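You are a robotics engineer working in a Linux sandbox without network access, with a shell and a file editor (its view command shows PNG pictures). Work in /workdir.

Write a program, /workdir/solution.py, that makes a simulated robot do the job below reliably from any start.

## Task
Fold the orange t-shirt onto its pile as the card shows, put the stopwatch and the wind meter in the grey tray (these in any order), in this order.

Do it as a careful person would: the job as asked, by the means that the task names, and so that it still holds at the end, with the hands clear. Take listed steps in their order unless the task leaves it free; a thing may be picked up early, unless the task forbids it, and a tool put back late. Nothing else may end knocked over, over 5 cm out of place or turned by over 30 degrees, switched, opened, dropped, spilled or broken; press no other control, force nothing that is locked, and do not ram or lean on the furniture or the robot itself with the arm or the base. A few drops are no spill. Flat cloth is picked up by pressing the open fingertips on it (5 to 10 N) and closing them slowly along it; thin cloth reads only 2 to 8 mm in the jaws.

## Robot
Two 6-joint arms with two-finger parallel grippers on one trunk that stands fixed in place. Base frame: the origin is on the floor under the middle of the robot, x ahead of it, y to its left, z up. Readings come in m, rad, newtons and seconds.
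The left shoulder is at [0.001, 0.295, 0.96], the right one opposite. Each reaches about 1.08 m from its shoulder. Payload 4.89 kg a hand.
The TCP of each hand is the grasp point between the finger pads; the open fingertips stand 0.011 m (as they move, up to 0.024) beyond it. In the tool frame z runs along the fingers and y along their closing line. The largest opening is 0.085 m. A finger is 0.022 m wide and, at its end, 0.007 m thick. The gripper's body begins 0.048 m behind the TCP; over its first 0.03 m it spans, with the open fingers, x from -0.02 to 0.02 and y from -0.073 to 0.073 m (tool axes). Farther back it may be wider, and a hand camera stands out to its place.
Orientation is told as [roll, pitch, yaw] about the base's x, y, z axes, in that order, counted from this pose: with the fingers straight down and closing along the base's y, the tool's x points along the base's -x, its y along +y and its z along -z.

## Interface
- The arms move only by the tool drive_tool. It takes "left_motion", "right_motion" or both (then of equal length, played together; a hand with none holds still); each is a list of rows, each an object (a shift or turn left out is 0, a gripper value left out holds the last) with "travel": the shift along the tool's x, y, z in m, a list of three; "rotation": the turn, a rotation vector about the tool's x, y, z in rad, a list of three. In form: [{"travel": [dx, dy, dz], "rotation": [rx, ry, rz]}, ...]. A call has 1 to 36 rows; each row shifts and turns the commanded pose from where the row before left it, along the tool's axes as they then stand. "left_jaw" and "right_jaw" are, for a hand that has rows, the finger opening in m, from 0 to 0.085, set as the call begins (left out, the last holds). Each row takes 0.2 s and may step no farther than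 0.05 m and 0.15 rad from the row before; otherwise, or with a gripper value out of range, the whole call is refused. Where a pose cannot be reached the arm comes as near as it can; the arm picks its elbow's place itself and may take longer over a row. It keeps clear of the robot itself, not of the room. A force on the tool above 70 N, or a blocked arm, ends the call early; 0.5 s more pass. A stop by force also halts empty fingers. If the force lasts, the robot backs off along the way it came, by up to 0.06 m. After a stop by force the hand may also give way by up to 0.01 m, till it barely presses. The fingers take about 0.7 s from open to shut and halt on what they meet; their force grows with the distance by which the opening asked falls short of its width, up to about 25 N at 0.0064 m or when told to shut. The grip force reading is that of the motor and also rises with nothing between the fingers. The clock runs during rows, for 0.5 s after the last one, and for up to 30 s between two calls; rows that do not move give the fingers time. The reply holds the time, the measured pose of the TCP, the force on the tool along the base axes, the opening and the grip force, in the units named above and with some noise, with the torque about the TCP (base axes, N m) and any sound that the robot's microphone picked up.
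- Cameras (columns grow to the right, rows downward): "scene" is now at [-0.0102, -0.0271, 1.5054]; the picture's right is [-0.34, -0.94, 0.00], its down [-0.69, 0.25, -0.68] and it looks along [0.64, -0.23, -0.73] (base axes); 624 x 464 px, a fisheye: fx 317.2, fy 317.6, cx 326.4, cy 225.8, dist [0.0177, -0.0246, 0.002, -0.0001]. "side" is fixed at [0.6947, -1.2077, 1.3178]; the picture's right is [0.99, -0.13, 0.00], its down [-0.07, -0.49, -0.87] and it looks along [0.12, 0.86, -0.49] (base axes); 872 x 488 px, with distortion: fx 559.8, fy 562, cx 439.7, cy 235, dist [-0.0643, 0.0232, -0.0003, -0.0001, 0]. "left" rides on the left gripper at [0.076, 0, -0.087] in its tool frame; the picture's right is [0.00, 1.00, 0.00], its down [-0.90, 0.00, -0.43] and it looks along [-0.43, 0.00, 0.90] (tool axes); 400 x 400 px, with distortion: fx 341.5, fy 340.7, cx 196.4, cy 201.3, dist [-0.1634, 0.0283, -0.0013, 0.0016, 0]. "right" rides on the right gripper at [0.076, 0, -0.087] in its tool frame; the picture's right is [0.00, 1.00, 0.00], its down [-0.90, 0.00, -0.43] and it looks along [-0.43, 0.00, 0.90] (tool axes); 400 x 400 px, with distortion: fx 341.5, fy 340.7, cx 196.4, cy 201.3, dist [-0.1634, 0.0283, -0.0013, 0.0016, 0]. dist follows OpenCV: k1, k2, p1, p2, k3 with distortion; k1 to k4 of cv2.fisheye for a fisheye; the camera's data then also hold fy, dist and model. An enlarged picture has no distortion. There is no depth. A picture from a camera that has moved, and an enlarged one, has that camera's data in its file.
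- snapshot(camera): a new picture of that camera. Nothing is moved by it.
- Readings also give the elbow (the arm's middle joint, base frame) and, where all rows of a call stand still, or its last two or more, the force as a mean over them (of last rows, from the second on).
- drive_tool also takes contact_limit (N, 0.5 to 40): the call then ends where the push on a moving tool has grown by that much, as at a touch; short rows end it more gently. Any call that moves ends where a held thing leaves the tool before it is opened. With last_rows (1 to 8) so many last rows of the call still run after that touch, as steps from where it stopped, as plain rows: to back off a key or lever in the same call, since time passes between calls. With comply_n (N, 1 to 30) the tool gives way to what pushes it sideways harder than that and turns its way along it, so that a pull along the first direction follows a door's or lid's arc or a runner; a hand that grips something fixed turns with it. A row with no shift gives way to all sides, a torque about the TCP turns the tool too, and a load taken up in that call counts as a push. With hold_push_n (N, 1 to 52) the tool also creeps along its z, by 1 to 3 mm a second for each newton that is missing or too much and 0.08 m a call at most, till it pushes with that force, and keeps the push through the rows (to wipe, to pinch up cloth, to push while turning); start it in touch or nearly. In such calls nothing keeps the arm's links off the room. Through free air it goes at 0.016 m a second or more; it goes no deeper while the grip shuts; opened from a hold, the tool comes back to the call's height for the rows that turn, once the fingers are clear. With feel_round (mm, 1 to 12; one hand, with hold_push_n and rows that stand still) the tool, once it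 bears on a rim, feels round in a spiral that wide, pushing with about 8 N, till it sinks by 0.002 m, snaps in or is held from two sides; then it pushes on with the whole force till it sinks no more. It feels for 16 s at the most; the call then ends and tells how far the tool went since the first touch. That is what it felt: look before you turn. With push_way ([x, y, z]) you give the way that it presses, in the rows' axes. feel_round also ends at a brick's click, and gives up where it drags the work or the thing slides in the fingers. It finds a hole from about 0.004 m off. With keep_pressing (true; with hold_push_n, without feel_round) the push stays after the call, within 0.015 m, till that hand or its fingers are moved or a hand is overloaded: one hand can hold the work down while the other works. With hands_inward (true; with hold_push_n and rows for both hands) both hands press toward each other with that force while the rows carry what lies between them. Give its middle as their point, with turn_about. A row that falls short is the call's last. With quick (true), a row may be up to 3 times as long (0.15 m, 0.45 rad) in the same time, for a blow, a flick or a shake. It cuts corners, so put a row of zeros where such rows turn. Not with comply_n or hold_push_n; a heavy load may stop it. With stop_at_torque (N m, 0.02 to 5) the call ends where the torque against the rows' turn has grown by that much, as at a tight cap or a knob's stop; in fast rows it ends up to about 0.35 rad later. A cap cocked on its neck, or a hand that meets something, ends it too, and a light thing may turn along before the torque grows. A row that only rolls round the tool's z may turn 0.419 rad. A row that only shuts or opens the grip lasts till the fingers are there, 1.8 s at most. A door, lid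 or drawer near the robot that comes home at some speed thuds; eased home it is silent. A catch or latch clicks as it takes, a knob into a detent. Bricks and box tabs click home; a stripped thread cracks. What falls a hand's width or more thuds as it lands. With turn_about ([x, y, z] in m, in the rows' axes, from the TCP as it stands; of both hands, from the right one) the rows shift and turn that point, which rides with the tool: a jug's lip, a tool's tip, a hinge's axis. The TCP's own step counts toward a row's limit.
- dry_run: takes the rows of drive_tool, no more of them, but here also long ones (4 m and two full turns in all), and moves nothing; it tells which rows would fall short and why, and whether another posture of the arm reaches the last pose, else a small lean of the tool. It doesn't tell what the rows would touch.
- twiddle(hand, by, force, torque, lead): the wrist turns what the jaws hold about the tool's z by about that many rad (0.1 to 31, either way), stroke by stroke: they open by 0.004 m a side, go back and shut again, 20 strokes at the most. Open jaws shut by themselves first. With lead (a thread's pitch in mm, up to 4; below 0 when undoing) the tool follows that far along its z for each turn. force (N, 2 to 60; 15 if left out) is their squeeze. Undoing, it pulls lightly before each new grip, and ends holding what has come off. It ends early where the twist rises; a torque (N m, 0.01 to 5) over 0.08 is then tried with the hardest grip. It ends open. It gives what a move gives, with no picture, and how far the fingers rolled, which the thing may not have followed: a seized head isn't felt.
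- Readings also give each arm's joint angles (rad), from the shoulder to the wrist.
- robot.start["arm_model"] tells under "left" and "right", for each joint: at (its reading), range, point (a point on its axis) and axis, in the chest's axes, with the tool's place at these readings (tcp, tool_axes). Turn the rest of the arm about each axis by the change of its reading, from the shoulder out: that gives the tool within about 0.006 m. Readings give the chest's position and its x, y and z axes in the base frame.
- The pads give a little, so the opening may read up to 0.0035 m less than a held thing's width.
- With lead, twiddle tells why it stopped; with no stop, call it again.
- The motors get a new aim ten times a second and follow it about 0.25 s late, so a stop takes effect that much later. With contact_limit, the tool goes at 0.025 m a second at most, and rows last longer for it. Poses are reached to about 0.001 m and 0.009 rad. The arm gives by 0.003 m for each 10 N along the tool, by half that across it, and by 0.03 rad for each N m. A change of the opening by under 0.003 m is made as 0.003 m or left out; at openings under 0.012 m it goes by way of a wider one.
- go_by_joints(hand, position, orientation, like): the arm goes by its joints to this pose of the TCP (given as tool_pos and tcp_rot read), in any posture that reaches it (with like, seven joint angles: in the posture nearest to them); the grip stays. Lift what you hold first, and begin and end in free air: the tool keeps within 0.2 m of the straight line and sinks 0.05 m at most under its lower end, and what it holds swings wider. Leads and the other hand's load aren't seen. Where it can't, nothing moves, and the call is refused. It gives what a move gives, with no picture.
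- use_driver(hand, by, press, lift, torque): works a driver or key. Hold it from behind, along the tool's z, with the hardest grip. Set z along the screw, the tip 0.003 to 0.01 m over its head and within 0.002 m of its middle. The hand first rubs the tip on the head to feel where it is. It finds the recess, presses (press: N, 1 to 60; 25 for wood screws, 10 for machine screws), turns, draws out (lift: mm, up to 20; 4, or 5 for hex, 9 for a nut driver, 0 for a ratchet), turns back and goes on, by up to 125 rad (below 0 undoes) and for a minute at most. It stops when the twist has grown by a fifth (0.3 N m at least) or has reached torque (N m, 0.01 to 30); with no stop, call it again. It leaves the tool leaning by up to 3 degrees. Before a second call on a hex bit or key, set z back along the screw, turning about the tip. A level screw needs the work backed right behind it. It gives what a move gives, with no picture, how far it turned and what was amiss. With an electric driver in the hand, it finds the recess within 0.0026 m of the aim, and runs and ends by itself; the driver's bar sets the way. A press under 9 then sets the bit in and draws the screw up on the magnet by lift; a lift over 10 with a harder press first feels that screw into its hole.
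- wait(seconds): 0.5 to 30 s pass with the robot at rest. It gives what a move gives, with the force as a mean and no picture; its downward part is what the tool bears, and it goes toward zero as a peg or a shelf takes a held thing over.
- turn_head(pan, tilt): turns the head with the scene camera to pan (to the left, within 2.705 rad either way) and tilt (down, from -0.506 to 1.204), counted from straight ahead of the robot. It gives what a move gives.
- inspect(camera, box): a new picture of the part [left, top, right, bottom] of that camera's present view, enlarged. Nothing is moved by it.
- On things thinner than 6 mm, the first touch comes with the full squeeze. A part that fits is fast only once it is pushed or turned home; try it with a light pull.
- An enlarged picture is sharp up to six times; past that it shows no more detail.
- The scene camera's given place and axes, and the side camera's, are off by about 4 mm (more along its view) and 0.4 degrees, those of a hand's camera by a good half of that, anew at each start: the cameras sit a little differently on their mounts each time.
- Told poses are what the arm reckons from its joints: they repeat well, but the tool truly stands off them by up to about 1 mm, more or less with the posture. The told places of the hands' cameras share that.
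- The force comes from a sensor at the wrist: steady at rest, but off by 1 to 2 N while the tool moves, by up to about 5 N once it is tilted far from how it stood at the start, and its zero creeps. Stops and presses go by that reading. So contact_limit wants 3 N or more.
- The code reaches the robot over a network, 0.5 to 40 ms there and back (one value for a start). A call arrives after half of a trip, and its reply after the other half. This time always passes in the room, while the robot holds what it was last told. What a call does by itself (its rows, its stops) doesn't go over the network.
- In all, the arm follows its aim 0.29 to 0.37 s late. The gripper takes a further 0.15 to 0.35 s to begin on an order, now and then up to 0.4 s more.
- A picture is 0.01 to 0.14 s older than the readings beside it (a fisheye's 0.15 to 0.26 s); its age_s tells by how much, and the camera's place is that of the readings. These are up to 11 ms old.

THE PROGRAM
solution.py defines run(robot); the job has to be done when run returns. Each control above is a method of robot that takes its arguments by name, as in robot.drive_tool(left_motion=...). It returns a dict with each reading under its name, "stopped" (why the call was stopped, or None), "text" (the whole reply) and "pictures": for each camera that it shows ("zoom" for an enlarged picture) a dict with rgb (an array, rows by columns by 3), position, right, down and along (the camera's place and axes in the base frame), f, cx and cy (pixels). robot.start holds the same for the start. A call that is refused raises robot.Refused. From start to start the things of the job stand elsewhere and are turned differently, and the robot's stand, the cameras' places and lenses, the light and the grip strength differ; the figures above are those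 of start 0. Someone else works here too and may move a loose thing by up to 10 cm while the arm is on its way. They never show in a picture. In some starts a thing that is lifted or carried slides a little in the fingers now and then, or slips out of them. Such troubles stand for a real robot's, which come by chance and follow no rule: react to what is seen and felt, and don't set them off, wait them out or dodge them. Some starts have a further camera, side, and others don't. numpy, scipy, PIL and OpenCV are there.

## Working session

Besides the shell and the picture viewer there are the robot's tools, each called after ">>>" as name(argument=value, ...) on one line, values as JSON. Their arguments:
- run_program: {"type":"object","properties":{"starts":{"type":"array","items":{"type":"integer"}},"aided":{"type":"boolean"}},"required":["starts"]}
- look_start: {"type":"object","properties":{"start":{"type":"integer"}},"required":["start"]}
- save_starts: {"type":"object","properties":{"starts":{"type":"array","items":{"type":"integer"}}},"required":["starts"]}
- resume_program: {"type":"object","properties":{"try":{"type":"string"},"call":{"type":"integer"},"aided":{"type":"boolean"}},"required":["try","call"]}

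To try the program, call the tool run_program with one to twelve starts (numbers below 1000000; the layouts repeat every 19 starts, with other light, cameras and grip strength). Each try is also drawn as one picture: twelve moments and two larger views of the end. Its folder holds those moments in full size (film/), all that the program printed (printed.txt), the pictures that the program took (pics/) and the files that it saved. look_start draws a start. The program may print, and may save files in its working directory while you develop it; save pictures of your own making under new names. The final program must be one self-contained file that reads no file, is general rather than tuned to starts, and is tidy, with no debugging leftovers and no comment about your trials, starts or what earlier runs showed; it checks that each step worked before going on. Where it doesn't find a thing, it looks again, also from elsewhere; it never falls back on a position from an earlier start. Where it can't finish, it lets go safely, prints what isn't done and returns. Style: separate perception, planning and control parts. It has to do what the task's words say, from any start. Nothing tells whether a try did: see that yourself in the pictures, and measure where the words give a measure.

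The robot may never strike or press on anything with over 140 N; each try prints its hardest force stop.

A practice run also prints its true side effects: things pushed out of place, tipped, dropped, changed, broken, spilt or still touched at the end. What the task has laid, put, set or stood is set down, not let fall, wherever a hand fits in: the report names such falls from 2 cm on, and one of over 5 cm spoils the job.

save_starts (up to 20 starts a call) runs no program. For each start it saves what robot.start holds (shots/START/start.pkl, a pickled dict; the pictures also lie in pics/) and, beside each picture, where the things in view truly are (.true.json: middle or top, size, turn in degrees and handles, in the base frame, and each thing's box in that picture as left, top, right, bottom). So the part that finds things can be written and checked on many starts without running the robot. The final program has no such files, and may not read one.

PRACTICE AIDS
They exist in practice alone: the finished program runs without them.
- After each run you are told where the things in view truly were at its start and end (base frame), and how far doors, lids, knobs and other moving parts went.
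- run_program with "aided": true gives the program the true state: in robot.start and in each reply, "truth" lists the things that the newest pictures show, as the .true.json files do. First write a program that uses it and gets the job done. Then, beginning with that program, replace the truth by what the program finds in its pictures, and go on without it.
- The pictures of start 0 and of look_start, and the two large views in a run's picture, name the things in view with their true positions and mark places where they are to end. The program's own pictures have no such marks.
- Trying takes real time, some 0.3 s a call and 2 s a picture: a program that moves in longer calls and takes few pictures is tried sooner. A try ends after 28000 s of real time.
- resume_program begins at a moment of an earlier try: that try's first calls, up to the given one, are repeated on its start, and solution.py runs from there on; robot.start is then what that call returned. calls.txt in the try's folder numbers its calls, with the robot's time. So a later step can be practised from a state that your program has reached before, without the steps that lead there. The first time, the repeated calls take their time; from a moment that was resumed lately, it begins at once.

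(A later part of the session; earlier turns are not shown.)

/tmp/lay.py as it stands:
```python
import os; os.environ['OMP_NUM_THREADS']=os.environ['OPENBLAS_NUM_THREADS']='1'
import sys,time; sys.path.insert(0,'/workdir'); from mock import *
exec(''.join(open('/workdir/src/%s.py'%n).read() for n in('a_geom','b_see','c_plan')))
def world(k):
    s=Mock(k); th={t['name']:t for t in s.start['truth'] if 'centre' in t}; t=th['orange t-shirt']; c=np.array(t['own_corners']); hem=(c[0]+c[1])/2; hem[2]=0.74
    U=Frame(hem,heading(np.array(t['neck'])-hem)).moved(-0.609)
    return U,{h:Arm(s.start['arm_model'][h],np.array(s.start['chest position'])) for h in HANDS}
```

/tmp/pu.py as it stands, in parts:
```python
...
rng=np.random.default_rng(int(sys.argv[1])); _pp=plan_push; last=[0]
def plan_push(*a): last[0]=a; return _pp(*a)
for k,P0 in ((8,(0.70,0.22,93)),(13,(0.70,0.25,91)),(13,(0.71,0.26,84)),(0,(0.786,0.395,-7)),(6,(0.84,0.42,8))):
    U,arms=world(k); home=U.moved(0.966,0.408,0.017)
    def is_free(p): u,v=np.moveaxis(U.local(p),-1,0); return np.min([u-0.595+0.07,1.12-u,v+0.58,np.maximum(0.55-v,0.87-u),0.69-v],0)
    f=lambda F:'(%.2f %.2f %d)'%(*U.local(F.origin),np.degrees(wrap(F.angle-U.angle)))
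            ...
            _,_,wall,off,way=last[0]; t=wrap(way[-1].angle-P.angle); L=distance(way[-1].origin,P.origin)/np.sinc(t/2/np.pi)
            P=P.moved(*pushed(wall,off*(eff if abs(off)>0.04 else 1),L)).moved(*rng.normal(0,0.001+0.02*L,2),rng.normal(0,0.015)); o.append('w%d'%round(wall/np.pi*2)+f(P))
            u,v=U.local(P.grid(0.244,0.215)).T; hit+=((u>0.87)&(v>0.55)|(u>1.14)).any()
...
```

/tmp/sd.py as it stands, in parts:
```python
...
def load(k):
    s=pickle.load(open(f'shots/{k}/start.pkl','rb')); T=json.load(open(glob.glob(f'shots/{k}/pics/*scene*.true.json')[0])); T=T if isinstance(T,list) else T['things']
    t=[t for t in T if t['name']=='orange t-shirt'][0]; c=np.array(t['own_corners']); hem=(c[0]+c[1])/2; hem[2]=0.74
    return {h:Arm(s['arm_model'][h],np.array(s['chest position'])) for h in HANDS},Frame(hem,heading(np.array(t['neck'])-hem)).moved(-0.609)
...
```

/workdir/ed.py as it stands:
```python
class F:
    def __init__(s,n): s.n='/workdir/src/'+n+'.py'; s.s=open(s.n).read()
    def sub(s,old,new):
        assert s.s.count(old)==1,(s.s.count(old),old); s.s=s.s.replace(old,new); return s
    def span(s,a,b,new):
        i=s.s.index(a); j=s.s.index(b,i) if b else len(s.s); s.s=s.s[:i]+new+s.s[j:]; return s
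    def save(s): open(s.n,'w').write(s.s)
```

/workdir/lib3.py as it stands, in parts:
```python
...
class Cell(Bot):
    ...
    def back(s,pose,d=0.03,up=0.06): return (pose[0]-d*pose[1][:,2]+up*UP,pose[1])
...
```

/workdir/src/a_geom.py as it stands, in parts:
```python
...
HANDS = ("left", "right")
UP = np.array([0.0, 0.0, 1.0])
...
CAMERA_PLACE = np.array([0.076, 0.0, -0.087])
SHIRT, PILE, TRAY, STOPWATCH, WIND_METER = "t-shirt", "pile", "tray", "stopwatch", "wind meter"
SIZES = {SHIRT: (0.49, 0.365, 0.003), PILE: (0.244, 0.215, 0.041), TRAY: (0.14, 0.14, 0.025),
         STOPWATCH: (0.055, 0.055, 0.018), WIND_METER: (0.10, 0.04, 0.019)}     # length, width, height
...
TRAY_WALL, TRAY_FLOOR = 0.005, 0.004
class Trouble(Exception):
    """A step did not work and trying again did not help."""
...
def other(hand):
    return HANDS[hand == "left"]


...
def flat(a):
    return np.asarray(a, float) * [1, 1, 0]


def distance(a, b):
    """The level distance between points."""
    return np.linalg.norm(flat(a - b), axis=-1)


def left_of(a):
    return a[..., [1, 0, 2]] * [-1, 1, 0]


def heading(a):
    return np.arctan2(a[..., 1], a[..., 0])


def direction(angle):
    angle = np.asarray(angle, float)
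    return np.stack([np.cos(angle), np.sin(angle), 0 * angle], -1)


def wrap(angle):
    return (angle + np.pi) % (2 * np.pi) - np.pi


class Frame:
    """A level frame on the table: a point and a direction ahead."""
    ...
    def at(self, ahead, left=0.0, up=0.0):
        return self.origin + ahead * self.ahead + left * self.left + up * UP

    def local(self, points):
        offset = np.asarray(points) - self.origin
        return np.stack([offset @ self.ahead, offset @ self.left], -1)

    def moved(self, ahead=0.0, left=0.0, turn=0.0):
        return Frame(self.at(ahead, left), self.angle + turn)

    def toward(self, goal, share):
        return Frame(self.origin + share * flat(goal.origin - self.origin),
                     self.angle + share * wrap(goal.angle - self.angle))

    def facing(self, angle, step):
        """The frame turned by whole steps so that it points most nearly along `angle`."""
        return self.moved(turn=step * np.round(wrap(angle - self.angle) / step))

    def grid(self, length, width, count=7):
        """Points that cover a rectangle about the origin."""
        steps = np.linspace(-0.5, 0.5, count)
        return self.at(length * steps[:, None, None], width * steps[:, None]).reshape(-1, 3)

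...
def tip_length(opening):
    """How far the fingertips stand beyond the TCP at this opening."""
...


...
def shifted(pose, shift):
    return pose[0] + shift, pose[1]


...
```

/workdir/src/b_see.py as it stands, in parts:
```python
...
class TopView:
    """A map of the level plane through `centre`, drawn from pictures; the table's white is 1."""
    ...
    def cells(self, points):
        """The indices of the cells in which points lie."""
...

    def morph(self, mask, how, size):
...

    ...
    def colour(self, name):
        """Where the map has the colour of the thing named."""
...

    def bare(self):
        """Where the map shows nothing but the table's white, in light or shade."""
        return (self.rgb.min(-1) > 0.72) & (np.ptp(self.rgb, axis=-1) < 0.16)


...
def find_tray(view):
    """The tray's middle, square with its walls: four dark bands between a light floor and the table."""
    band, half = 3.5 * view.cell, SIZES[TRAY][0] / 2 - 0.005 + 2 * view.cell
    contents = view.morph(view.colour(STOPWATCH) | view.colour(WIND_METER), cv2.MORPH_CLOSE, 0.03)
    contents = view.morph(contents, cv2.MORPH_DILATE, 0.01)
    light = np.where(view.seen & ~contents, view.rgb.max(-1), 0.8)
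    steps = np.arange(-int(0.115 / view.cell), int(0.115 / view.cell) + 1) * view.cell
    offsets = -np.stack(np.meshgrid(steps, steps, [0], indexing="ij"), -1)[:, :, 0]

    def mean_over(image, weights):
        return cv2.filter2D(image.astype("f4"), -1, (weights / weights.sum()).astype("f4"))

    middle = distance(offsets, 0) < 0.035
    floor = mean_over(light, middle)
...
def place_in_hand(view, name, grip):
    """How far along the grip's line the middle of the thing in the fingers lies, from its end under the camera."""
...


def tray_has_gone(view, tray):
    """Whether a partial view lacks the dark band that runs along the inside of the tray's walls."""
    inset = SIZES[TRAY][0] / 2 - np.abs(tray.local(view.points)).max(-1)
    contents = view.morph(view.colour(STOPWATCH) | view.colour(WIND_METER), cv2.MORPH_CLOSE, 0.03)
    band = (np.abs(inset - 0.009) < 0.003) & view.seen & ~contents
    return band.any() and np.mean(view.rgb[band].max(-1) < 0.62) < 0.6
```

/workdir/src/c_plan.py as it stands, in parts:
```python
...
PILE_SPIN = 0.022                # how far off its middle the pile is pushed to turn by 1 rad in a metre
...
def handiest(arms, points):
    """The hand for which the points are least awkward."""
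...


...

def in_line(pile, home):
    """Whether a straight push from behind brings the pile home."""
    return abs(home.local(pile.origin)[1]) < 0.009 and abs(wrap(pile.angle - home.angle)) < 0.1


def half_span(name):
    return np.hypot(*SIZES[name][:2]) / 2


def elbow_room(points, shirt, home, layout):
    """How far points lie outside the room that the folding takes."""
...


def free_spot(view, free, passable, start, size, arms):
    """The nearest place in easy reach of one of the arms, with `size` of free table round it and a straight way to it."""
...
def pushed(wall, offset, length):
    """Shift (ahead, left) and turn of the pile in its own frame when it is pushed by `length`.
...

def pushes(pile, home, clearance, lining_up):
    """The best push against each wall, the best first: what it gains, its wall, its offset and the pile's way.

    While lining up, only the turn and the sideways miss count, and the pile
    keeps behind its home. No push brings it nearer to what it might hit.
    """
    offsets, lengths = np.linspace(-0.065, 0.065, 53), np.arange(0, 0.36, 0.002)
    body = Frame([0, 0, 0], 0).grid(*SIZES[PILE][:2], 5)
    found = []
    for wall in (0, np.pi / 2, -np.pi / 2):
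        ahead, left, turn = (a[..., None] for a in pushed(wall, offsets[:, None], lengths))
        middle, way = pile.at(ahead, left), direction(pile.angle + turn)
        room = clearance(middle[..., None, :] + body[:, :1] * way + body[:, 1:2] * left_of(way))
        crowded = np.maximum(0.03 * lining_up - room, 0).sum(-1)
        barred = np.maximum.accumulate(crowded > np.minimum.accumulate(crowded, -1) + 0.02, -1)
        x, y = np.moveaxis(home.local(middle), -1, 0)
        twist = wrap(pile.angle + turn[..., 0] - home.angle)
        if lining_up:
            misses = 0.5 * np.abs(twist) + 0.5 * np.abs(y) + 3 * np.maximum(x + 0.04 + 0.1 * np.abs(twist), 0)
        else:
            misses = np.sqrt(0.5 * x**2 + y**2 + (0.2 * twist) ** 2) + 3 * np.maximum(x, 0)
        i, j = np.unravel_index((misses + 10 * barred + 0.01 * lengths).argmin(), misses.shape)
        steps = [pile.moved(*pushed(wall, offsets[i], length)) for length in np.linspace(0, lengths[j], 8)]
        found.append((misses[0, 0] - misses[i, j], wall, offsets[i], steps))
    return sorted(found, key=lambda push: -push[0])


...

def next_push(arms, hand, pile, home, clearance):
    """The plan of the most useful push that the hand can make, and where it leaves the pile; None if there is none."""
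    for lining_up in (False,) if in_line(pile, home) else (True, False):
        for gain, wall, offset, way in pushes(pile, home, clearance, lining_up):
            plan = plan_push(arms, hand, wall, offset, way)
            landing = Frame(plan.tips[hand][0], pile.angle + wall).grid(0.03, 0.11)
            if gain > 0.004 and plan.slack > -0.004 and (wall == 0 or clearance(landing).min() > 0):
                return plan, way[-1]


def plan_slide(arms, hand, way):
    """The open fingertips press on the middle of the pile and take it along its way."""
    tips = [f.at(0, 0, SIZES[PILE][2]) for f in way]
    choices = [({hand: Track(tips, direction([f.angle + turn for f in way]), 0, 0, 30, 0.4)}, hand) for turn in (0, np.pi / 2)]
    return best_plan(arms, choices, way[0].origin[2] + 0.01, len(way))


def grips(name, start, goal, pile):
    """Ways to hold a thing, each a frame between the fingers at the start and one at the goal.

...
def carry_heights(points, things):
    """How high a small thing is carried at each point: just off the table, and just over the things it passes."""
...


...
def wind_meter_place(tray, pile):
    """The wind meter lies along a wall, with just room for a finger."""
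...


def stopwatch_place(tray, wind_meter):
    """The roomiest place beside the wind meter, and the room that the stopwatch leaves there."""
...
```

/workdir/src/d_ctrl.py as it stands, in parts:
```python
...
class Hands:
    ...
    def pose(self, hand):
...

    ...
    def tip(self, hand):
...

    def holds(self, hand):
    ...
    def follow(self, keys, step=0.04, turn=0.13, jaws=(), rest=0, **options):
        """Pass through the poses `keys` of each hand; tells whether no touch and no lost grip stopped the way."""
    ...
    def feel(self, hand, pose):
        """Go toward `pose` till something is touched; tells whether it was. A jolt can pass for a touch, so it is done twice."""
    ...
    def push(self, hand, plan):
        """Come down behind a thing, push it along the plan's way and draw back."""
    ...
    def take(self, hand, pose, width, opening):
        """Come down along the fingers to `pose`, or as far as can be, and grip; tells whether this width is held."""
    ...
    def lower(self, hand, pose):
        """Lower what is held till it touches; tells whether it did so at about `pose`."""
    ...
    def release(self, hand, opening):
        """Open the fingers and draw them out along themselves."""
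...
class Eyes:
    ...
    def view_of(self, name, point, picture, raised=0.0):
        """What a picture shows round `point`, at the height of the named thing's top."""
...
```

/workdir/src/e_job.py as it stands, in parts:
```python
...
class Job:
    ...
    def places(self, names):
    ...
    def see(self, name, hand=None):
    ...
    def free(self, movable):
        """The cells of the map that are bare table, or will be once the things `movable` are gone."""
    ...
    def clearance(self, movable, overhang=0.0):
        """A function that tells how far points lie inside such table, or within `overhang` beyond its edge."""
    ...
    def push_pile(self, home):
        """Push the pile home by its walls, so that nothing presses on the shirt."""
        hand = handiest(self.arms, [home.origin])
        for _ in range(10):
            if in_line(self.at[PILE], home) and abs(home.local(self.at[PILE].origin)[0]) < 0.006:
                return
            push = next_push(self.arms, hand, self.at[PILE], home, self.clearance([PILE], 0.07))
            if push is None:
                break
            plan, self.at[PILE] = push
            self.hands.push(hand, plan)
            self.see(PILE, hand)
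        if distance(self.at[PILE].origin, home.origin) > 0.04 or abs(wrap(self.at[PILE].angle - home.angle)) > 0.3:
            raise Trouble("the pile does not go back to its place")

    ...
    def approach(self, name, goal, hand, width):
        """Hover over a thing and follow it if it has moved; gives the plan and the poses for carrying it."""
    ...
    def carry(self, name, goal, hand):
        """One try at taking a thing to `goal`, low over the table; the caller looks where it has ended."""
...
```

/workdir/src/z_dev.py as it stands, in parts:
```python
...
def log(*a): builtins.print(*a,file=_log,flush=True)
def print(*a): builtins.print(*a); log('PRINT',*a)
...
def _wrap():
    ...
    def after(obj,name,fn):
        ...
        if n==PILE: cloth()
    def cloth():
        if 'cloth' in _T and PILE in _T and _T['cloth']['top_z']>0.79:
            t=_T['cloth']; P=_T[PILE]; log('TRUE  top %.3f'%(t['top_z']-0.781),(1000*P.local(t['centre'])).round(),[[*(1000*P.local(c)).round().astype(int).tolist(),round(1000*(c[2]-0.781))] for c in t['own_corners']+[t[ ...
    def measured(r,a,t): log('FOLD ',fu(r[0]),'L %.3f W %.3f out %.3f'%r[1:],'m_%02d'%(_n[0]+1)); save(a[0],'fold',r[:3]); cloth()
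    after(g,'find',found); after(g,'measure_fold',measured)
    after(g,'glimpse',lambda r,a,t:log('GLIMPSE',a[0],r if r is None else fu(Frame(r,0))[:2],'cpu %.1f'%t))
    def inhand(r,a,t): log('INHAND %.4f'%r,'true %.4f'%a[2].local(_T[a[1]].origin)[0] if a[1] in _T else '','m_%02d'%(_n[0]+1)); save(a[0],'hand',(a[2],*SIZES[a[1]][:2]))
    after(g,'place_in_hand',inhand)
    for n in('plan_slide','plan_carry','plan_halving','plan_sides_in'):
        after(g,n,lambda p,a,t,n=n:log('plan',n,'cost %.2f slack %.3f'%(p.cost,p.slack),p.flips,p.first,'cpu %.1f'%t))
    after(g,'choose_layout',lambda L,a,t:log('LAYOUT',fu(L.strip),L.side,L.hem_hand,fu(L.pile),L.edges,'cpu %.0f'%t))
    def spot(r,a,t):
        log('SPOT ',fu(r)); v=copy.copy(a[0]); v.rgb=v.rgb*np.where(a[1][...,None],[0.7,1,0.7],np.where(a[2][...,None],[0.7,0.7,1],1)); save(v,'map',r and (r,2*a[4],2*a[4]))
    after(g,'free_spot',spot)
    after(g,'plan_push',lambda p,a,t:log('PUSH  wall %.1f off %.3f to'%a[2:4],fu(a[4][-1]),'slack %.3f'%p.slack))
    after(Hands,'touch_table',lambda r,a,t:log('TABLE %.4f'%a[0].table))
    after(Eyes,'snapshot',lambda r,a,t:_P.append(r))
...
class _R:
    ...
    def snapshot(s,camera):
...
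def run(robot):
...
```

```bash
cd /workdir; python3 - <<'E'
from ed import F
F('c_plan').span("def in_line(pile, home):","def half_span(","").span("def pushes(pile, home, clearance, lining_up):","def plan_push(",'''def lining_up_pushes(pile, home, clearance):
    """The best push against each wall, the best first: what it gains, its wall, its offset and the pile's way.

    They bring the pile square and in line behind its home, and never nearer to what it might hit.
    """
    offsets, lengths = np.linspace(-0.065, 0.065, 53), np.arange(0, 0.3, 0.002)
    body = Frame([0, 0, 0], 0).grid(*SIZES[PILE][:2], 5)
    found = []
    for wall in (0, np.pi / 2, -np.pi / 2):
        ahead, left, turn = (a[..., None] for a in pushed(wall, offsets[:, None], lengths))
        middle, way = pile.at(ahead, left), direction(pile.angle + turn)
        room = clearance(middle[..., None, :] + body[:, :1] * way + body[:, 1:2] * left_of(way))
        crowded = np.maximum(0.04 - room, 0).sum(-1)
        barred = np.maximum.accumulate(crowded > np.minimum.accumulate(crowded, -1) + 0.02, -1)
        x, y = np.moveaxis(home.local(middle), -1, 0)
        twist = np.abs(wrap(pile.angle + turn[..., 0] - home.angle))
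        misses = 0.5 * np.maximum(twist, 0.03) + 0.5 * np.abs(y + 0.004) + 3 * np.maximum(x + 0.05 + 0.1 * twist, 0)
        i, j = np.unravel_index((misses + 10 * barred + 0.01 * lengths).argmin(), misses.shape)
        steps = [pile.moved(*pushed(wall, offsets[i], length)) for length in np.linspace(0, lengths[j], 8)]
        found.append((misses[0, 0] - misses[i, j], wall, offsets[i], steps))
    return sorted(found, key=lambda push: -push[0])


''').span("def next_push(","def plan_slide(",'''def next_push(arms, hand, pile, home, clearance):
    """The plan of the next push toward home, and where it leaves the pile; None if no push would help.

    A push from behind may slant and turn a little; till that will do, the pile is lined up.
    """
    (ahead, left), turn = pile.local(home.origin), wrap(home.angle - pile.angle)
    slant, bend = 0.17 * max(ahead, 0), 0.7 * max(ahead, 0)
    if abs(left) > slant + 0.007 or abs(turn) > bend + 0.07:
        for gain, wall, offset, way in lining_up_pushes(pile, home, clearance):
            plan = plan_push(arms, hand, wall, offset, way)
            landing = Frame(plan.tips[hand][0], pile.angle + wall).grid(0.03, 0.11)
            if gain > 0.005 and plan.slack > -0.004 and clearance(landing).min() > 0:
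                return plan, way[-1]
    if ahead > 0.006 and abs(turn) < 0.4:
        goal = pile.moved(ahead, np.clip(left, -slant, slant), np.clip(turn, -bend, bend))
        return plan_push(arms, hand, 0, 0.0, [pile.toward(goal, share) for share in np.linspace(0, 1, 5)]), goal


''').save()
F('e_job').sub('''            if in_line(self.at[PILE], home) and abs(home.local(self.at[PILE].origin)[0]) < 0.006:
                return
''','').save()
E
sed -i "/if in_line(P,home)/d; s/P=P.moved(\*pushed(wall,off\*(eff if abs(off)>0.04 else 1),L)).moved/P=(P.moved(*pushed(wall,off*(eff if abs(off)>0.04 else 1),L)) if off else way[-1]).moved/" /tmp/pu.py; python3 /tmp/pu.py 1
```

```text
8 0.7 3 w0(0.74 0.46 64) w-1(0.95 0.26 30) w1(0.89 0.40 13) w1(0.89 0.41 13) w0(0.90 0.41 11) w1(0.90 0.42 10) w1(0.89 0.42 10) w0(0.90 0.42 9) w1(0.90 0.43 9) w1(0.90 0.43 8) [-0.068  0.027]
8 0.85 0 w0(0.77 0.46 57) w-1(0.96 0.23 15) w1(0.93 0.40 1) w0(0.97 0.40 0) [ 0.    -0.006]
8 1.0 0 w0(0.78 0.44 51) w-1(0.91 0.19 2) w1(0.90 0.41 2) w0(0.96 0.41 0) [-0.002  0.002]
8 1.15 0 w0(0.79 0.44 46) w-1(0.88 0.20 -4) w1(0.89 0.40 1) w0(0.96 0.41 0) [-0.003  0.001]
13 0.7 2 w0(0.74 0.46 63) w-1(0.95 0.27 28) w1(0.90 0.40 11) w1(0.90 0.41 9) w1(0.90 0.42 9) w1(0.90 0.42 7) w0(0.91 0.42 6) w1(0.91 0.43 5) w1(0.91 0.43 4) w1(0.91 0.44 2) [-0.058  0.035]
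13 0.85 0 w0(0.75 0.46 58) w-1(0.94 0.23 19) w1(0.90 0.40 3) w0(0.97 0.41 0) [ 0.001 -0.002]
13 1.0 0 w0(0.77 0.46 53) w-1(0.91 0.21 3) w1(0.90 0.40 0) w0(0.97 0.41 1) [ 0.001 -0.002]
13 1.15 0 w0(0.79 0.45 46) w-1(0.88 0.23 -4) w1(0.88 0.41 0) w0(0.96 0.41 1) [-0.001 -0.001]
13 0.7 0 w0(0.76 0.44 61) w-1(0.84 0.38 49) w-1(0.99 0.14 14) w1(0.96 0.41 2) [-0.002 -0.003]
13 0.85 0 w0(0.78 0.44 56) w-1(0.84 0.39 43) w-1(0.95 0.16 6) w1(0.93 0.40 3) w0(0.96 0.41 0) [-0.002  0.   ]
13 1.0 0 w0(0.78 0.44 51) w-1(0.83 0.38 39) w-1(0.91 0.20 2) w1(0.90 0.40 1) w0(0.97 0.41 1) [ 0. -0.]
13 1.15 0 w0(0.78 0.43 46) w1(0.72 0.50 28) w-1(0.79 0.25 1) w1(0.80 0.40 0) w0(0.96 0.41 0) [-0.003  0.   ]
0 0.7 0 w0(0.97 0.40 1) [ 0.    -0.007]
0 0.85 0 w0(0.97 0.39 0) [ 0.004 -0.017]
0 1.0 0 w0(0.96 0.41 0) w0(0.97 0.41 2) [ 0.001 -0.001]
0 1.15 0 w0(0.97 0.40 0) [ 0.009 -0.01 ]
6 0.7 0 w0(0.87 0.42 3) w0(0.97 0.41 0) [0.005 0.002]
6 0.85 0 w0(0.87 0.42 3) w0(0.96 0.41 0) [-0.002  0.003]
6 1.0 0 w0(0.87 0.42 2) w0(0.97 0.41 1) [0.    0.002]
6 1.15 0 w0(0.87 0.42 1) w0(0.96 0.40 1) [-0.002 -0.003]
```

```bash
cd /workdir; python3 - <<'E'
from ed import F
F('c_plan').span("    slant, bend = 0.17 * max","def plan_slide(",'''    slant = 0.17 * max(ahead, 0)
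    if abs(left) > slant + 0.007 or abs(turn) > 0.1:
        for gain, wall, offset, way in lining_up_pushes(pile, home, clearance):
            plan = plan_push(arms, hand, wall, offset, way)
            landing = Frame(plan.tips[hand][0], pile.angle + wall).grid(0.03, 0.11)
            if gain > 0.015 and plan.slack > -0.004 and clearance(landing).min() > 0:
                return plan, way[-1]
    if ahead > 0.006 and abs(turn) < 0.4:
        bend = np.clip(turn / ahead, -2.5, 2.5)
        goal = pile.moved(ahead, np.clip(left, -slant, slant), bend * ahead)
        return plan_push(arms, hand, 0, -bend * PILE_SPIN, [pile.toward(goal, share) for share in np.linspace(0, 1, 5)]), goal


''').save()
E
sed -i "s/if off else way\[-1\]).moved/if len(way)>5 else way[-1]).moved/" /tmp/pu.py; python3 /tmp/pu.py 1 > /tmp/o1 & python3 /tmp/pu.py 2 > /tmp/o2; wait; cat /tmp/o1; head -12 /tmp/o2
```

```text
8 0.7 0 w0(0.74 0.46 64) w-1(0.95 0.26 30) w1(0.89 0.40 13) w0(0.97 0.41 3) [0.001 0.   ]
8 0.85 0 w0(0.76 0.45 57) w-1(0.84 0.39 42) w-1(0.94 0.16 7) w1(0.91 0.41 3) w0(0.96 0.40 0) [-0.006 -0.004]
8 1.0 0 w0(0.77 0.45 51) w-1(0.84 0.39 37) w-1(0.91 0.20 3) w1(0.91 0.39 0) w0(0.97 0.40 0) [ 0.    -0.006]
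8 1.15 0 w0(0.79 0.44 45) w-1(0.88 0.21 -4) w1(0.89 0.41 0) w0(0.96 0.41 0) [-0.002  0.002]
13 0.7 0 w0(0.75 0.46 65) w-1(0.98 0.26 30) w1(0.92 0.40 11) w1(0.92 0.41 10) w0(0.97 0.41 1) [-0.     0.005]
13 0.85 0 w0(0.75 0.46 59) w-1(0.92 0.24 16) w1(0.90 0.40 0) w0(0.97 0.41 1) [-0.    -0.001]
13 1.0 0 w0(0.77 0.45 53) w-1(0.91 0.20 2) w1(0.91 0.41 2) w0(0.97 0.41 0) [0.002 0.001]
13 1.15 0 w0(0.77 0.45 46) w-1(0.86 0.22 -5) w1(0.87 0.40 2) w0(0.97 0.41 2) [-0.     0.002]
13 0.7 0 w0(0.77 0.44 60) w-1(0.84 0.39 49) w1(0.78 0.46 39) w-1(0.88 0.26 13) w1(0.87 0.40 0) w0(0.97 0.40 -1) [ 0.004 -0.004]
13 0.85 0 w0(0.76 0.45 55) w-1(0.83 0.38 41) w-1(0.93 0.18 8) w1(0.91 0.40 0) w0(0.96 0.41 0) [-0.002 -0.001]
13 1.0 0 w0(0.78 0.43 50) w-1(0.83 0.39 39) w-1(0.91 0.18 2) w1(0.91 0.40 -1) w0(0.97 0.41 0) [ 0.002 -0.001]
13 1.15 0 w0(0.79 0.43 48) w1(0.72 0.50 26) w-1(0.78 0.29 2) w1(0.77 0.40 0) w0(0.97 0.42 1) [0.003 0.01 ]
0 0.7 0 w0(0.82 0.39 -2) w0(0.97 0.41 1) [ 0. -0.]
0 0.85 0 w0(0.82 0.39 -2) w0(0.96 0.41 2) [-0.005  0.002]
0 1.0 0 w0(0.82 0.39 -1) w0(0.98 0.41 0) [0.011 0.003]
0 1.15 0 w0(0.82 0.39 0) w0(0.97 0.41 2) [ 0.001 -0.002]
6 0.7 0 w0(0.87 0.42 4) w0(0.96 0.41 1) [-0.005  0.006]
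6 0.85 0 w0(0.87 0.42 4) w0(0.97 0.41 1) [0.005 0.003]
6 1.0 0 w0(0.87 0.42 1) w0(0.97 0.41 0) [ 0.005 -0.002]
6 1.15 0 w0(0.87 0.42 1) w0(0.96 0.41 0) [-0.002  0.   ]
8 0.7 0 w0(0.75 0.46 63) w-1(0.94 0.26 29) w1(0.89 0.40 11) w0(0.90 0.41 8) w0(0.97 0.41 1) [-0.001 -0.002]
8 0.85 0 w0(0.76 0.45 57) w-1(0.84 0.39 43) w-1(0.94 0.17 7) w1(0.92 0.41 3) w0(0.96 0.40 0) [-0.003 -0.003]
8 1.0 0 w0(0.77 0.45 52) w-1(0.91 0.20 2) w1(0.90 0.41 0) w0(0.97 0.41 2) [-0.001  0.001]
8 1.15 0 w0(0.79 0.43 45) w-1(0.88 0.20 -2) w1(0.87 0.41 2) w0(0.96 0.41 2) [-0.004  0.   ]
13 0.7 0 w0(0.74 0.46 67) w-1(0.97 0.27 31) w1(0.91 0.40 14) w1(0.91 0.41 12) w0(0.96 0.41 6) [-0.003 -0.002]
13 0.85 0 w0(0.75 0.46 59) w-1(0.93 0.24 19) w1(0.89 0.40 4) w0(0.97 0.41 0) [0.001 0.001]
13 1.0 0 w0(0.76 0.45 54) w-1(0.83 0.38 36) w-1(0.89 0.20 2) w1(0.90 0.40 0) w0(0.96 0.41 1) [-0.002 -0.001]
13 1.15 0 w0(0.77 0.45 47) w-1(0.87 0.20 -4) w1(0.87 0.41 2) w0(0.97 0.41 0) [0.007 0.001]
13 0.7 0 w0(0.77 0.45 62) w-1(0.97 0.24 25) w1(0.93 0.40 7) w0(0.97 0.41 2) [0.003 0.001]
13 0.85 0 w0(0.77 0.43 56) w-1(0.83 0.39 44) w-1(0.94 0.16 6) w1(0.92 0.40 2) w0(0.97 0.41 1) [ 0.003 -0.002]
13 1.0 0 w0(0.77 0.44 51) w-1(0.83 0.38 38) w-1(0.90 0.19 2) w1(0.89 0.41 0) w0(0.97 0.41 1) [ 0.004 -0.001]
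13 1.15 0 w0(0.78 0.43 46) w1(0.72 0.51 26) [-0.244  0.102]
```

```bash
cd /workdir; python3 - <<'E'
from ed import F
F('c_plan').sub("        crowded = np.maximum(0.04 - room, 0).sum(-1)\n","        crowded = np.maximum(margin - room, 0).sum(-1)\n").sub('''    found = []
    for wall in (0, np.pi''','''    margin = 0.07 if abs(wrap(pile.angle - home.angle)) > 0.4 else 0.04      # room for the fingers in later pushes
    found = []
    for wall in (0, np.pi''').sub("0.5 * np.abs(y + 0.004)","0.5 * np.abs(y)").save()
F('e_job').sub("self.clearance([PILE], 0.07)","self.clearance([PILE], 0.11)").save()
E
sed -i "s/u-0.595+0.07/u-0.595+0.11/" /tmp/pu.py; python3 /tmp/pu.py 1 > /tmp/o1 & python3 /tmp/pu.py 2 > /tmp/o2; wait; head -12 /tmp/o1; head -12 /tmp/o2
```

```text
8 0.7 0 w0(0.73 0.42 69) w-1(0.92 0.27 39) w1(0.87 0.35 28) w-1(0.92 0.21 10) w1(0.90 0.41 0) w0(0.97 0.41 0) [0.001 0.   ]
8 0.85 0 w0(0.74 0.41 64) w-1(0.82 0.36 50) w1(0.76 0.41 37) w-1(0.84 0.22 8) w1(0.83 0.40 1) w0(0.97 0.41 1) [0.008 0.002]
8 1.0 0 w0(0.75 0.40 59) w-1(0.82 0.35 44) w-1(0.92 0.12 2) w1(0.91 0.41 0) w0(0.97 0.41 1) [0.001 0.002]
8 1.15 0 w0(0.75 0.41 53) w-1(0.91 0.16 12) w1(0.88 0.40 1) w0(0.97 0.41 0) [0.    0.001]
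13 0.7 0 w0(0.73 0.42 69) w-1(0.84 0.36 53) w1(0.72 0.47 40) w-1(0.82 0.28 14) w1(0.80 0.40 0) w0(0.97 0.41 1) [-0.    -0.002]
13 0.85 0 w0(0.74 0.42 64) w-1(0.93 0.24 25) w1(0.90 0.38 4) w1(0.90 0.41 0) w0(0.97 0.41 0) [-0.001  0.003]
13 1.0 0 w0(0.74 0.42 60) w-1(0.91 0.18 12) w1(0.88 0.41 3) w0(0.97 0.41 0) [ 0.001 -0.002]
13 1.15 0 w0(0.75 0.42 56) w-1(0.88 0.17 0) w1(0.89 0.41 -1) w0(0.97 0.41 1) [ 0.001 -0.003]
13 0.7 0 w0(0.76 0.41 64) w-1(0.92 0.28 36) w1(0.87 0.35 25) w-1(0.91 0.22 9) w1(0.89 0.41 1) w0(0.96 0.41 0) [-0.002 -0.001]
13 0.85 0 w0(0.76 0.40 61) w-1(0.83 0.35 49) w1(0.76 0.43 37) w-1(0.84 0.24 6) w1(0.83 0.40 1) w0(0.96 0.41 2) [-0.003 -0.001]
13 1.0 0 w0(0.75 0.40 57) w-1(0.81 0.35 44) w-1(0.90 0.13 3) w1(0.89 0.42 1) w0(0.96 0.41 0) [-0.001  0.001]
13 1.15 0 w0(0.76 0.40 55) w1(0.70 0.45 39) w-1(0.74 0.37 22) w0(0.91 0.40 -1) w0(0.97 0.41 0) [0.006 0.   ]
8 0.7 0 w0(0.73 0.42 68) w-1(0.91 0.27 41) w1(0.86 0.35 30) w-1(0.91 0.20 10) w1(0.89 0.40 1) w0(0.97 0.41 0) [-0.     0.001]
8 0.85 0 w0(0.74 0.41 64) w-1(0.93 0.23 27) w1(0.88 0.38 8) w1(0.88 0.40 2) w0(0.97 0.41 1) [0.002 0.   ]
8 1.0 0 w0(0.75 0.41 59) w-1(0.91 0.18 7) w1(0.89 0.41 2) w0(0.96 0.41 0) [-0.002 -0.003]
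8 1.15 0 w0(0.76 0.41 55) w-1(0.87 0.16 -1) w1(0.87 0.41 2) w0(0.97 0.41 3) [0.    0.003]
13 0.7 0 w0(0.73 0.42 69) w-1(0.84 0.37 55) w1(0.73 0.47 41) w-1(0.83 0.25 15) w1(0.81 0.41 0) w0(0.96 0.41 0) [-0.003  0.002]
13 0.85 0 w0(0.74 0.41 67) w-1(0.83 0.36 50) w1(0.76 0.43 38) w-1(0.84 0.23 7) w1(0.83 0.41 0) w0(0.97 0.41 1) [ 0.005 -0.003]
13 1.0 0 w0(0.74 0.41 61) w-1(0.92 0.18 14) w1(0.89 0.40 0) w0(0.97 0.41 1) [0.001 0.002]
13 1.15 0 w0(0.75 0.42 56) w-1(0.90 0.16 0) w1(0.89 0.41 0) w0(0.97 0.41 0) [ 0.002 -0.   ]
13 0.7 0 w0(0.75 0.41 66) w-1(0.92 0.27 39) w1(0.87 0.35 27) w-1(0.92 0.21 8) w1(0.90 0.41 0) w0(0.97 0.41 1) [ 0.003 -0.002]
13 0.85 0 w0(0.74 0.40 62) w-1(0.82 0.35 48) w1(0.76 0.42 36) w-1(0.82 0.24 7) w1(0.82 0.40 0) w0(0.96 0.41 0) [-0.005  0.002]
13 1.0 0 w0(0.76 0.40 58) w-1(0.81 0.35 46) w-1(0.92 0.11 1) w1(0.91 0.39 1) w0(0.97 0.40 1) [-0.    -0.007]
13 1.15 0 w0(0.76 0.40 54) w-1(0.85 0.31 34) w-1(0.91 0.14 -3) w1(0.91 0.40 2) w0(0.97 0.41 0) [ 0.002 -0.002]
```

```bash
cd /workdir; python3 - <<'E'
from ed import F
F('c_plan').span("def wind_meter_place(","def stopwatch_place(",'''def wind_meter_place(tray, stopwatch):
    """The wind meter lies along the wall farthest from the stopwatch, with just room for a finger."""
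    return tray.facing(heading(stopwatch.origin - tray.origin) + np.pi / 2, np.pi / 2).moved(0, 0.029)


''').save()
F('e_job').span("    def spot(self","            if place:",'''    def spot(self, start, size, hands, allowed, passable):
        """The nearest free spot for the hands among the cells `allowed`, with a way to it over the things `passable`."""
        for _ in range(5):
            place = free_spot(self.eyes.map, self.free(()) & allowed, self.free(passable), start, size,
                              [self.arms[h] for h in hands])
''').sub("self.spot(self.at[TRAY], 0.07, True, self.at)","self.spot(self.at[TRAY], 0.07, HANDS, True, self.at)"
).span("            if elbow_room(self.at[name].origin","                if name == TRAY:\n                    self.homes",'''            place = self.at[name].origin
            if elbow_room(place, *needed) < half_span(name):
                hands = [h for h in HANDS if distance(place, self.arms[h].base) < 0.95] or [handiest(self.arms, [place])]
                size, passable = (half_span(name), [TRAY]) if name == TRAY else (half_span(name) + 0.02, self.at)
                spot = self.spot(self.at[name], size, hands, allowed, passable)
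''').sub('''                if name == TRAY:
                    self.homes[TRAY] = self.at[TRAY]
''','').sub('''            if distance(self.see(name, hand).origin, goal.origin) < tolerance:
                return
''','''            if distance(self.see(name, hand).origin, goal.origin) < tolerance:
                return
            if name == TRAY:
                self.homes.setdefault(TRAY, self.at[TRAY])
''').sub("wind_meter_place(tray, self.at[PILE])","wind_meter_place(tray, self.at[STOPWATCH])"
).span("            hand = handiest(self.arms, [self.at[name].origin, tray.origin])","        raise Trouble(f\"the {name} does not get",'''            self.bring(name, goal)
''').sub('''    def ground(self, point):''','''    def bring(self, name, goal):
        """One try at taking a thing into the tray or, if no hand reaches both well, at bringing it nearer."""
        thing = self.at[name]
        hand = handiest(self.arms, [thing.origin, goal.origin])
        if distance(goal.origin, self.arms[hand].base) > 1.02:
            hand = other(hand)
        if distance(thing.origin, self.arms[hand].base) < 0.93:
            self.carry(name, goal, hand, self.at[TRAY])
        else:
            spot = self.spot(thing, half_span(name) + 0.02, [hand], True, self.at)
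            self.carry(name, spot, handiest(self.arms, [thing.origin, spot.origin]))

    def ground(self, point):''').span("    def carry(self","def run(robot)",'''    def carry(self, name, goal, hand, tray=None):
        """One try at taking a thing to `goal`, low over the table; the caller looks where it has ended.

        If it cannot be set down there, or the `tray` for it has gone, it is taken back.
        """
        hands, width = self.hands, TRAY_WALL if name == TRAY else SIZES[name][1]
        plan, poses = self.approach(name, goal, hand, width)
        if plan is None:
            return
        first, last = (shifted(poses[k], self.ground(plan.tips[hand][k]) * (name != TRAY) * UP) for k in (0, -1))
        if not hands.take(hand, first, width, width + 0.026):
            return
        opening = 0.03 if name == TRAY else width + 0.006
        things = self.places({TRAY, STOPWATCH, WIND_METER} - {name})
        heights = np.full(len(poses), 0.006) if name == TRAY else carry_heights(plan.tips[hand], things)
        way = [shifted(pose, height * UP) for pose, height in zip(poses, heights)]
        if hands.follow({hand: way}, 0.03, rest=1) and hands.holds(hand):
            last = self.aim(name, hand, last, heights[-1], tray) if tray else last
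            if last and hands.lower(hand, last):
                self.at[name] = goal
                hands.release(hand, opening)
                return
            if hands.holds(hand):
                hands.follow({hand: way[::-1]}, 0.03)
        if hands.holds(hand):
            hands.feel(hand, shifted(hands.pose(hand), -0.06 * UP))
        offset = flat(self.at[name].origin - plan.tips[hand][0])
        self.at[name] = Frame([*(hands.tip(hand) + offset)[:2], hands.table], self.at[name].angle)
        hands.release(hand, opening)

    def aim(self, name, hand, pose, height, tray):
        """The pose for setting a thing down, allowing for how it lies in the fingers; None if the tray has gone."""
        grip, picture = Frame(self.hands.tip(hand), heading(left_of(pose[1][:, 1]))), self.eyes.snapshot(hand)
        if tray_has_gone(self.eyes.view_of(TRAY, tray.origin, picture), tray):
            return None
        underside = self.eyes.view_of(name, grip.origin, picture, height - SIZES[name][2])
        return shifted(pose, -place_in_hand(underside, name, grip) * grip.ahead)


''').save()
F('d_ctrl').sub('''        """Lower what is held till it touches; tells whether it did so at about `pose`."""
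''','''        """Bring what is held over `pose` and lower it till it touches; tells whether it did so at about that height."""
        self.follow({hand: [shifted(pose, (self.pose(hand)[0] - pose[0]) * UP)]}, rest=1)
''').save()
E
cat >> src/z_dev.py <<'E'

E
python3 - <<'E'
s=open('/workdir/src/z_dev.py').read()
s=s.replace("    after(g,'place_in_hand',inhand)\n","""    after(g,'place_in_hand',inhand)
    def gone(r,a,t):
        v,T=a; ins=0.07-np.abs(T.local(v.points)).max(-1); b=(np.abs(ins-0.009)<0.003)&v.seen
        log('GONE',r,'cells',b.sum(),np.percentile(v.rgb[b].max(-1),[10,40,60,90]).round(2) if b.any() else '','true %.3f'%distance(T.origin,_T[TRAY].origin) if TRAY in _T else '','m_%02d'%(_n[0]+1)); save(v,'gone',(T,.14,.14))
    after(g,'tray_has_gone',gone)
""").rstrip()+'\n'
open('/workdir/src/z_dev.py','w').write(s)
E
cat > /tmp/g.py <<'E'
import pickle
exec(open('/workdir/src/a_geom.py').read()+open('/workdir/src/b_see.py').read())
P=[p for p in pickle.load(open('/workdir/runs/022_start0/pics.pkl','rb')) if p['rgb'].shape[0]==400 and p['position'][2]<0.9]
o=[]
for i,p in enumerate(P[:4]):
    T=Frame([0.738,0.119,0.7642],np.radians(-106)) if i<1 else Frame([0.738,0.19,0.7642],np.radians(-102))
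    # fingers
    R=np.array([np.array(p['down'])*-0.9-0.43*np.array(p['along']),p['right'],np.array(p['down'])*-0.43+0.9*np.array(p['along'])]).T; c=np.array(p['position'])-R@CAMERA_PLACE; op=0.04 if i==0 else 0.054
    f=np.array([[c+R@[0,s*(op/2+out),z] for out,z in ((0.016,-0.06),(0.006,tip_length(op)-0.005))] for s in(-1,1)]); ce=(f[:,:1]+(f[:,1:]-f[:,:1])*np.linspace(0,1,9)[:,None]).reshape(-1,3)
    p['arms']=np.column_stack([ce,np.full(18,0.014)])
    v=TopView(T.origin,0.15,0.001,[p]); 
    def share(T):
        inset=0.07-np.abs(T.local(v.points)).max(-1); contents=view=v.morph(v.colour(STOPWATCH)|v.colour(WIND_METER),cv2.MORPH_CLOSE,0.03); b=(np.abs(inset-0.009)<0.003)&v.seen&~contents
        return b, (round(float(np.mean(v.rgb[b].max(-1)<0.62)),2) if b.any() else None)
    b,s=share(T); print(i,b.sum(),s,np.percentile(v.rgb[b].max(-1),[10,50,90]).round(2),[[share(T.moved(d*np.cos(a),d*np.sin(a)))[1] for a in np.arange(4)*np.pi/2] for d in(0.004,0.02,0.05)])
    im=(v.rgb*220).clip(0,255).astype('u1'); im[b&(np.indices(b.shape).sum(0)%3==0)]=(255,0,0); o.append(im)
    n=WIND_METER if i==0 else STOPWATCH; g=Frame(c+tip_length(op)*R[:,2],heading(R[:,0])); u=TopView([*g.origin[:2],0.7392+0.036],0.15,0.001,[p]); print(' hand',place_in_hand(u,n,g))
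cv2.imwrite('/tmp/s.png',np.hstack(o)[...,::-1])
E
python3 /tmp/g.py
```

```text
0 1319 0.94 [0.09 0.27 0.58] [[0.91, 0.76, 0.92, 1.0], [0.9, 0.68, 0.4, 0.5], [0.81, 0.65, 0.39, 0.63]]
 hand -0.0008169813282383406
1 441 0.7 [0.22 0.33 0.78] [[0.88, 0.47, 0.53, 0.72], [0.92, 0.34, 0.45, 0.23], [0.43, 0.4, 1.0, 0.24]]
 hand 0.0038196290769740467
2 1799 0.95 [0.12 0.25 0.54] [[0.89, 0.92, 0.8, 0.86], [0.97, 0.75, 0.6, 0.57], [0.96, 0.44, 0.52, 0.51]]
 hand -0.013335259431887956
3 1936 0.95 [0.13 0.24 0.53] [[0.88, 0.92, 0.8, 0.86], [0.96, 0.76, 0.58, 0.56], [0.96, 0.51, 0.54, 0.51]]
 hand -0.013088573823442392
```

View /tmp/s.png

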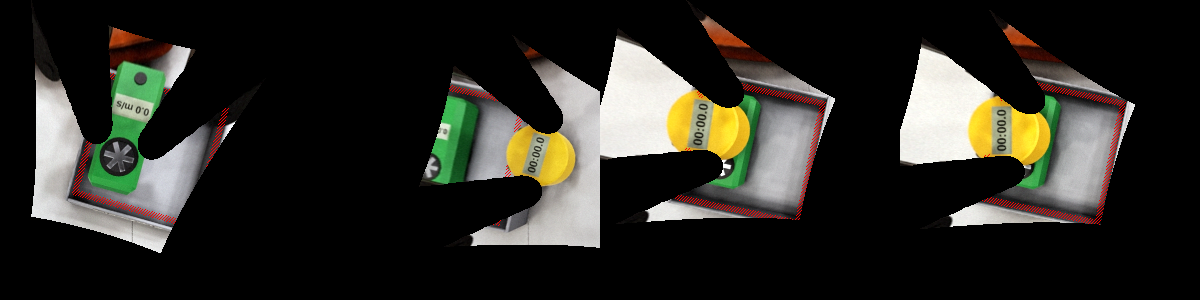

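```bash
cd /workdir; python3 - <<'E'
from ed import F
F('b_see').span("def tray_has_gone(",None,'''def tray_has_gone(view, tray):
    """Whether a partial view lacks a wall of the tray: a dark band with a lighter one outside it."""
    for wall in np.arange(4) * np.pi / 2:
        out, along = np.moveaxis(tray.moved(turn=wall).moved(SIZES[TRAY][0] / 2).local(view.points), -1, 0)
        shown = view.seen & ~view.small_things() & (np.abs(along) < 0.06)
        outer, inner = (view.rgb[shown & (np.abs(out - place) < 0.003)].max(-1) for place in (0.008, -0.009))
        if min(len(outer), len(inner)) * view.cell**2 > 1e-4 and np.median(outer) < np.median(inner) + 0.12:
            return True
    return False
''').sub('''    def bare(self):''','''    def small_things(self):
        """Where the stopwatch and the wind meter are, with a margin."""
        mask = self.morph(self.colour(STOPWATCH) | self.colour(WIND_METER), cv2.MORPH_CLOSE, 0.03)
        return self.morph(mask, cv2.MORPH_DILATE, 0.01)

    def bare(self):''').sub('''    contents = view.morph(view.colour(STOPWATCH) | view.colour(WIND_METER), cv2.MORPH_CLOSE, 0.03)
    contents = view.morph(contents, cv2.MORPH_DILATE, 0.01)
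''','''    contents = view.small_things()
''').sub("    for wall in np.arange(4) * np.pi / 2:\n        out, along = np.moveaxis(tray","    shown = view.seen & ~view.small_things()\n    for wall in np.arange(4) * np.pi / 2:\n        out, along = np.moveaxis(tray"
).sub("        shown = view.seen & ~view.small_things() & (np.abs(along) < 0.06)\n        outer, inner = (view.rgb[shown & (np.abs(out - place) < 0.003)].max(-1) for place in (0.008, -0.009))\n",
"        outer, inner = (view.rgb[shown & (np.abs(along) < 0.06) & (np.abs(out - place) < 0.003)].max(-1)\n                        for place in (0.008, -0.009))\n").save()
s=open('/tmp/g.py').read()
s=s.replace("    b,s=share(T);","""    def c(T):
        o=[];shown=v.seen&~v.small_things()
        for wall in np.arange(4)*np.pi/2:
            out,along=np.moveaxis(T.moved(turn=wall).moved(0.07).local(v.points),-1,0); a,b=(v.rgb[shown&(abs(along)<.06)&(abs(out-q)<.003)].max(-1) for q in(.008,-.009))
            if min(len(a),len(b))>100: o.append(round(float(np.median(a)-np.median(b)),2))
        return o
    print(i,c(T),[[min(c(T.moved(d*np.cos(a),d*np.sin(a)))+[9]) for a in np.arange(4)*np.pi/2] for d in(0.004,0.012,0.02,0.05)]);
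    b,s=share(T);""").replace("print(i,b.sum()","0 and print(i,b.sum()").replace("print(' hand',place_in_hand(u,n,g))","print(' hand',place_in_hand(u,n,g),[u.rgb[u.cells(g.at(d))].round(2).tolist() for d in (0.012,0.018,0.024)])")
open('/tmp/g.py','w').write(s.replace("c=np.array(p['position'])","cc=np.array(p['position'])").replace("[[c+R@","[[cc+R@").replace("Frame(c+tip","Frame(cc+tip"))
E
python3 /tmp/g.py
```

```text
0 [0.73, 0.29] [[0.28, 0.06, 0.3, 0.5], [0.27, -0.44, -0.23, 0.29], [0.26, -0.25, -0.5, 0.72], [0.02, -0.18, -0.65, -0.3]]
 hand -0.0008169813282383406 [[0.4000000059604645, 0.4000000059604645, 0.41999998688697815], [0.3799999952316284, 0.3799999952316284, 0.38999998569488525], [0.27000001072883606, 0.25999999046325684, 0.27000001072883606]]
1 [] [[9, 9, 9, 0.01], [9, 9, 9, -0.23], [0.6, 9, 9, -0.45], [0.1, 9, 9, -0.37]]
 hand 0.0038196290769740467 [[1.090000033378601, 0.949999988079071, 0.20999999344348907], [1.1100000143051147, 0.9800000190734863, 0.20999999344348907], [1.149999976158142, 1.0, 0.25999999046325684]]
2 [0.29, 0.74] [[0.29, 0.13, 0.29, 0.49], [0.29, -0.4, -0.08, -0.2], [0.29, -0.5, -0.26, -0.53], [0.36, 0.02, -0.0, -0.02]]
 hand -0.013335259431887956 [[1.2400000095367432, 1.0800000429153442, 0.27000001072883606], [1.0499999523162842, 0.8299999833106995, 0.11999999731779099], [1.090000033378601, 0.8799999952316284, 0.1899999976158142]]
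3 [0.23, 0.69] [[0.23, 0.08, 0.23, 0.34], [0.23, -0.23, -0.11, -0.17], [0.23, -0.54, -0.25, -0.51], [0.31, 0.03, 0.0, -0.04]]
 hand -0.013088573823442392 [[1.25, 1.1100000143051147, 0.25999999046325684], [1.0800000429153442, 0.8600000143051147, 0.12999999523162842], [1.100000023841858, 0.8899999856948853, 0.1599999964237213]]
```

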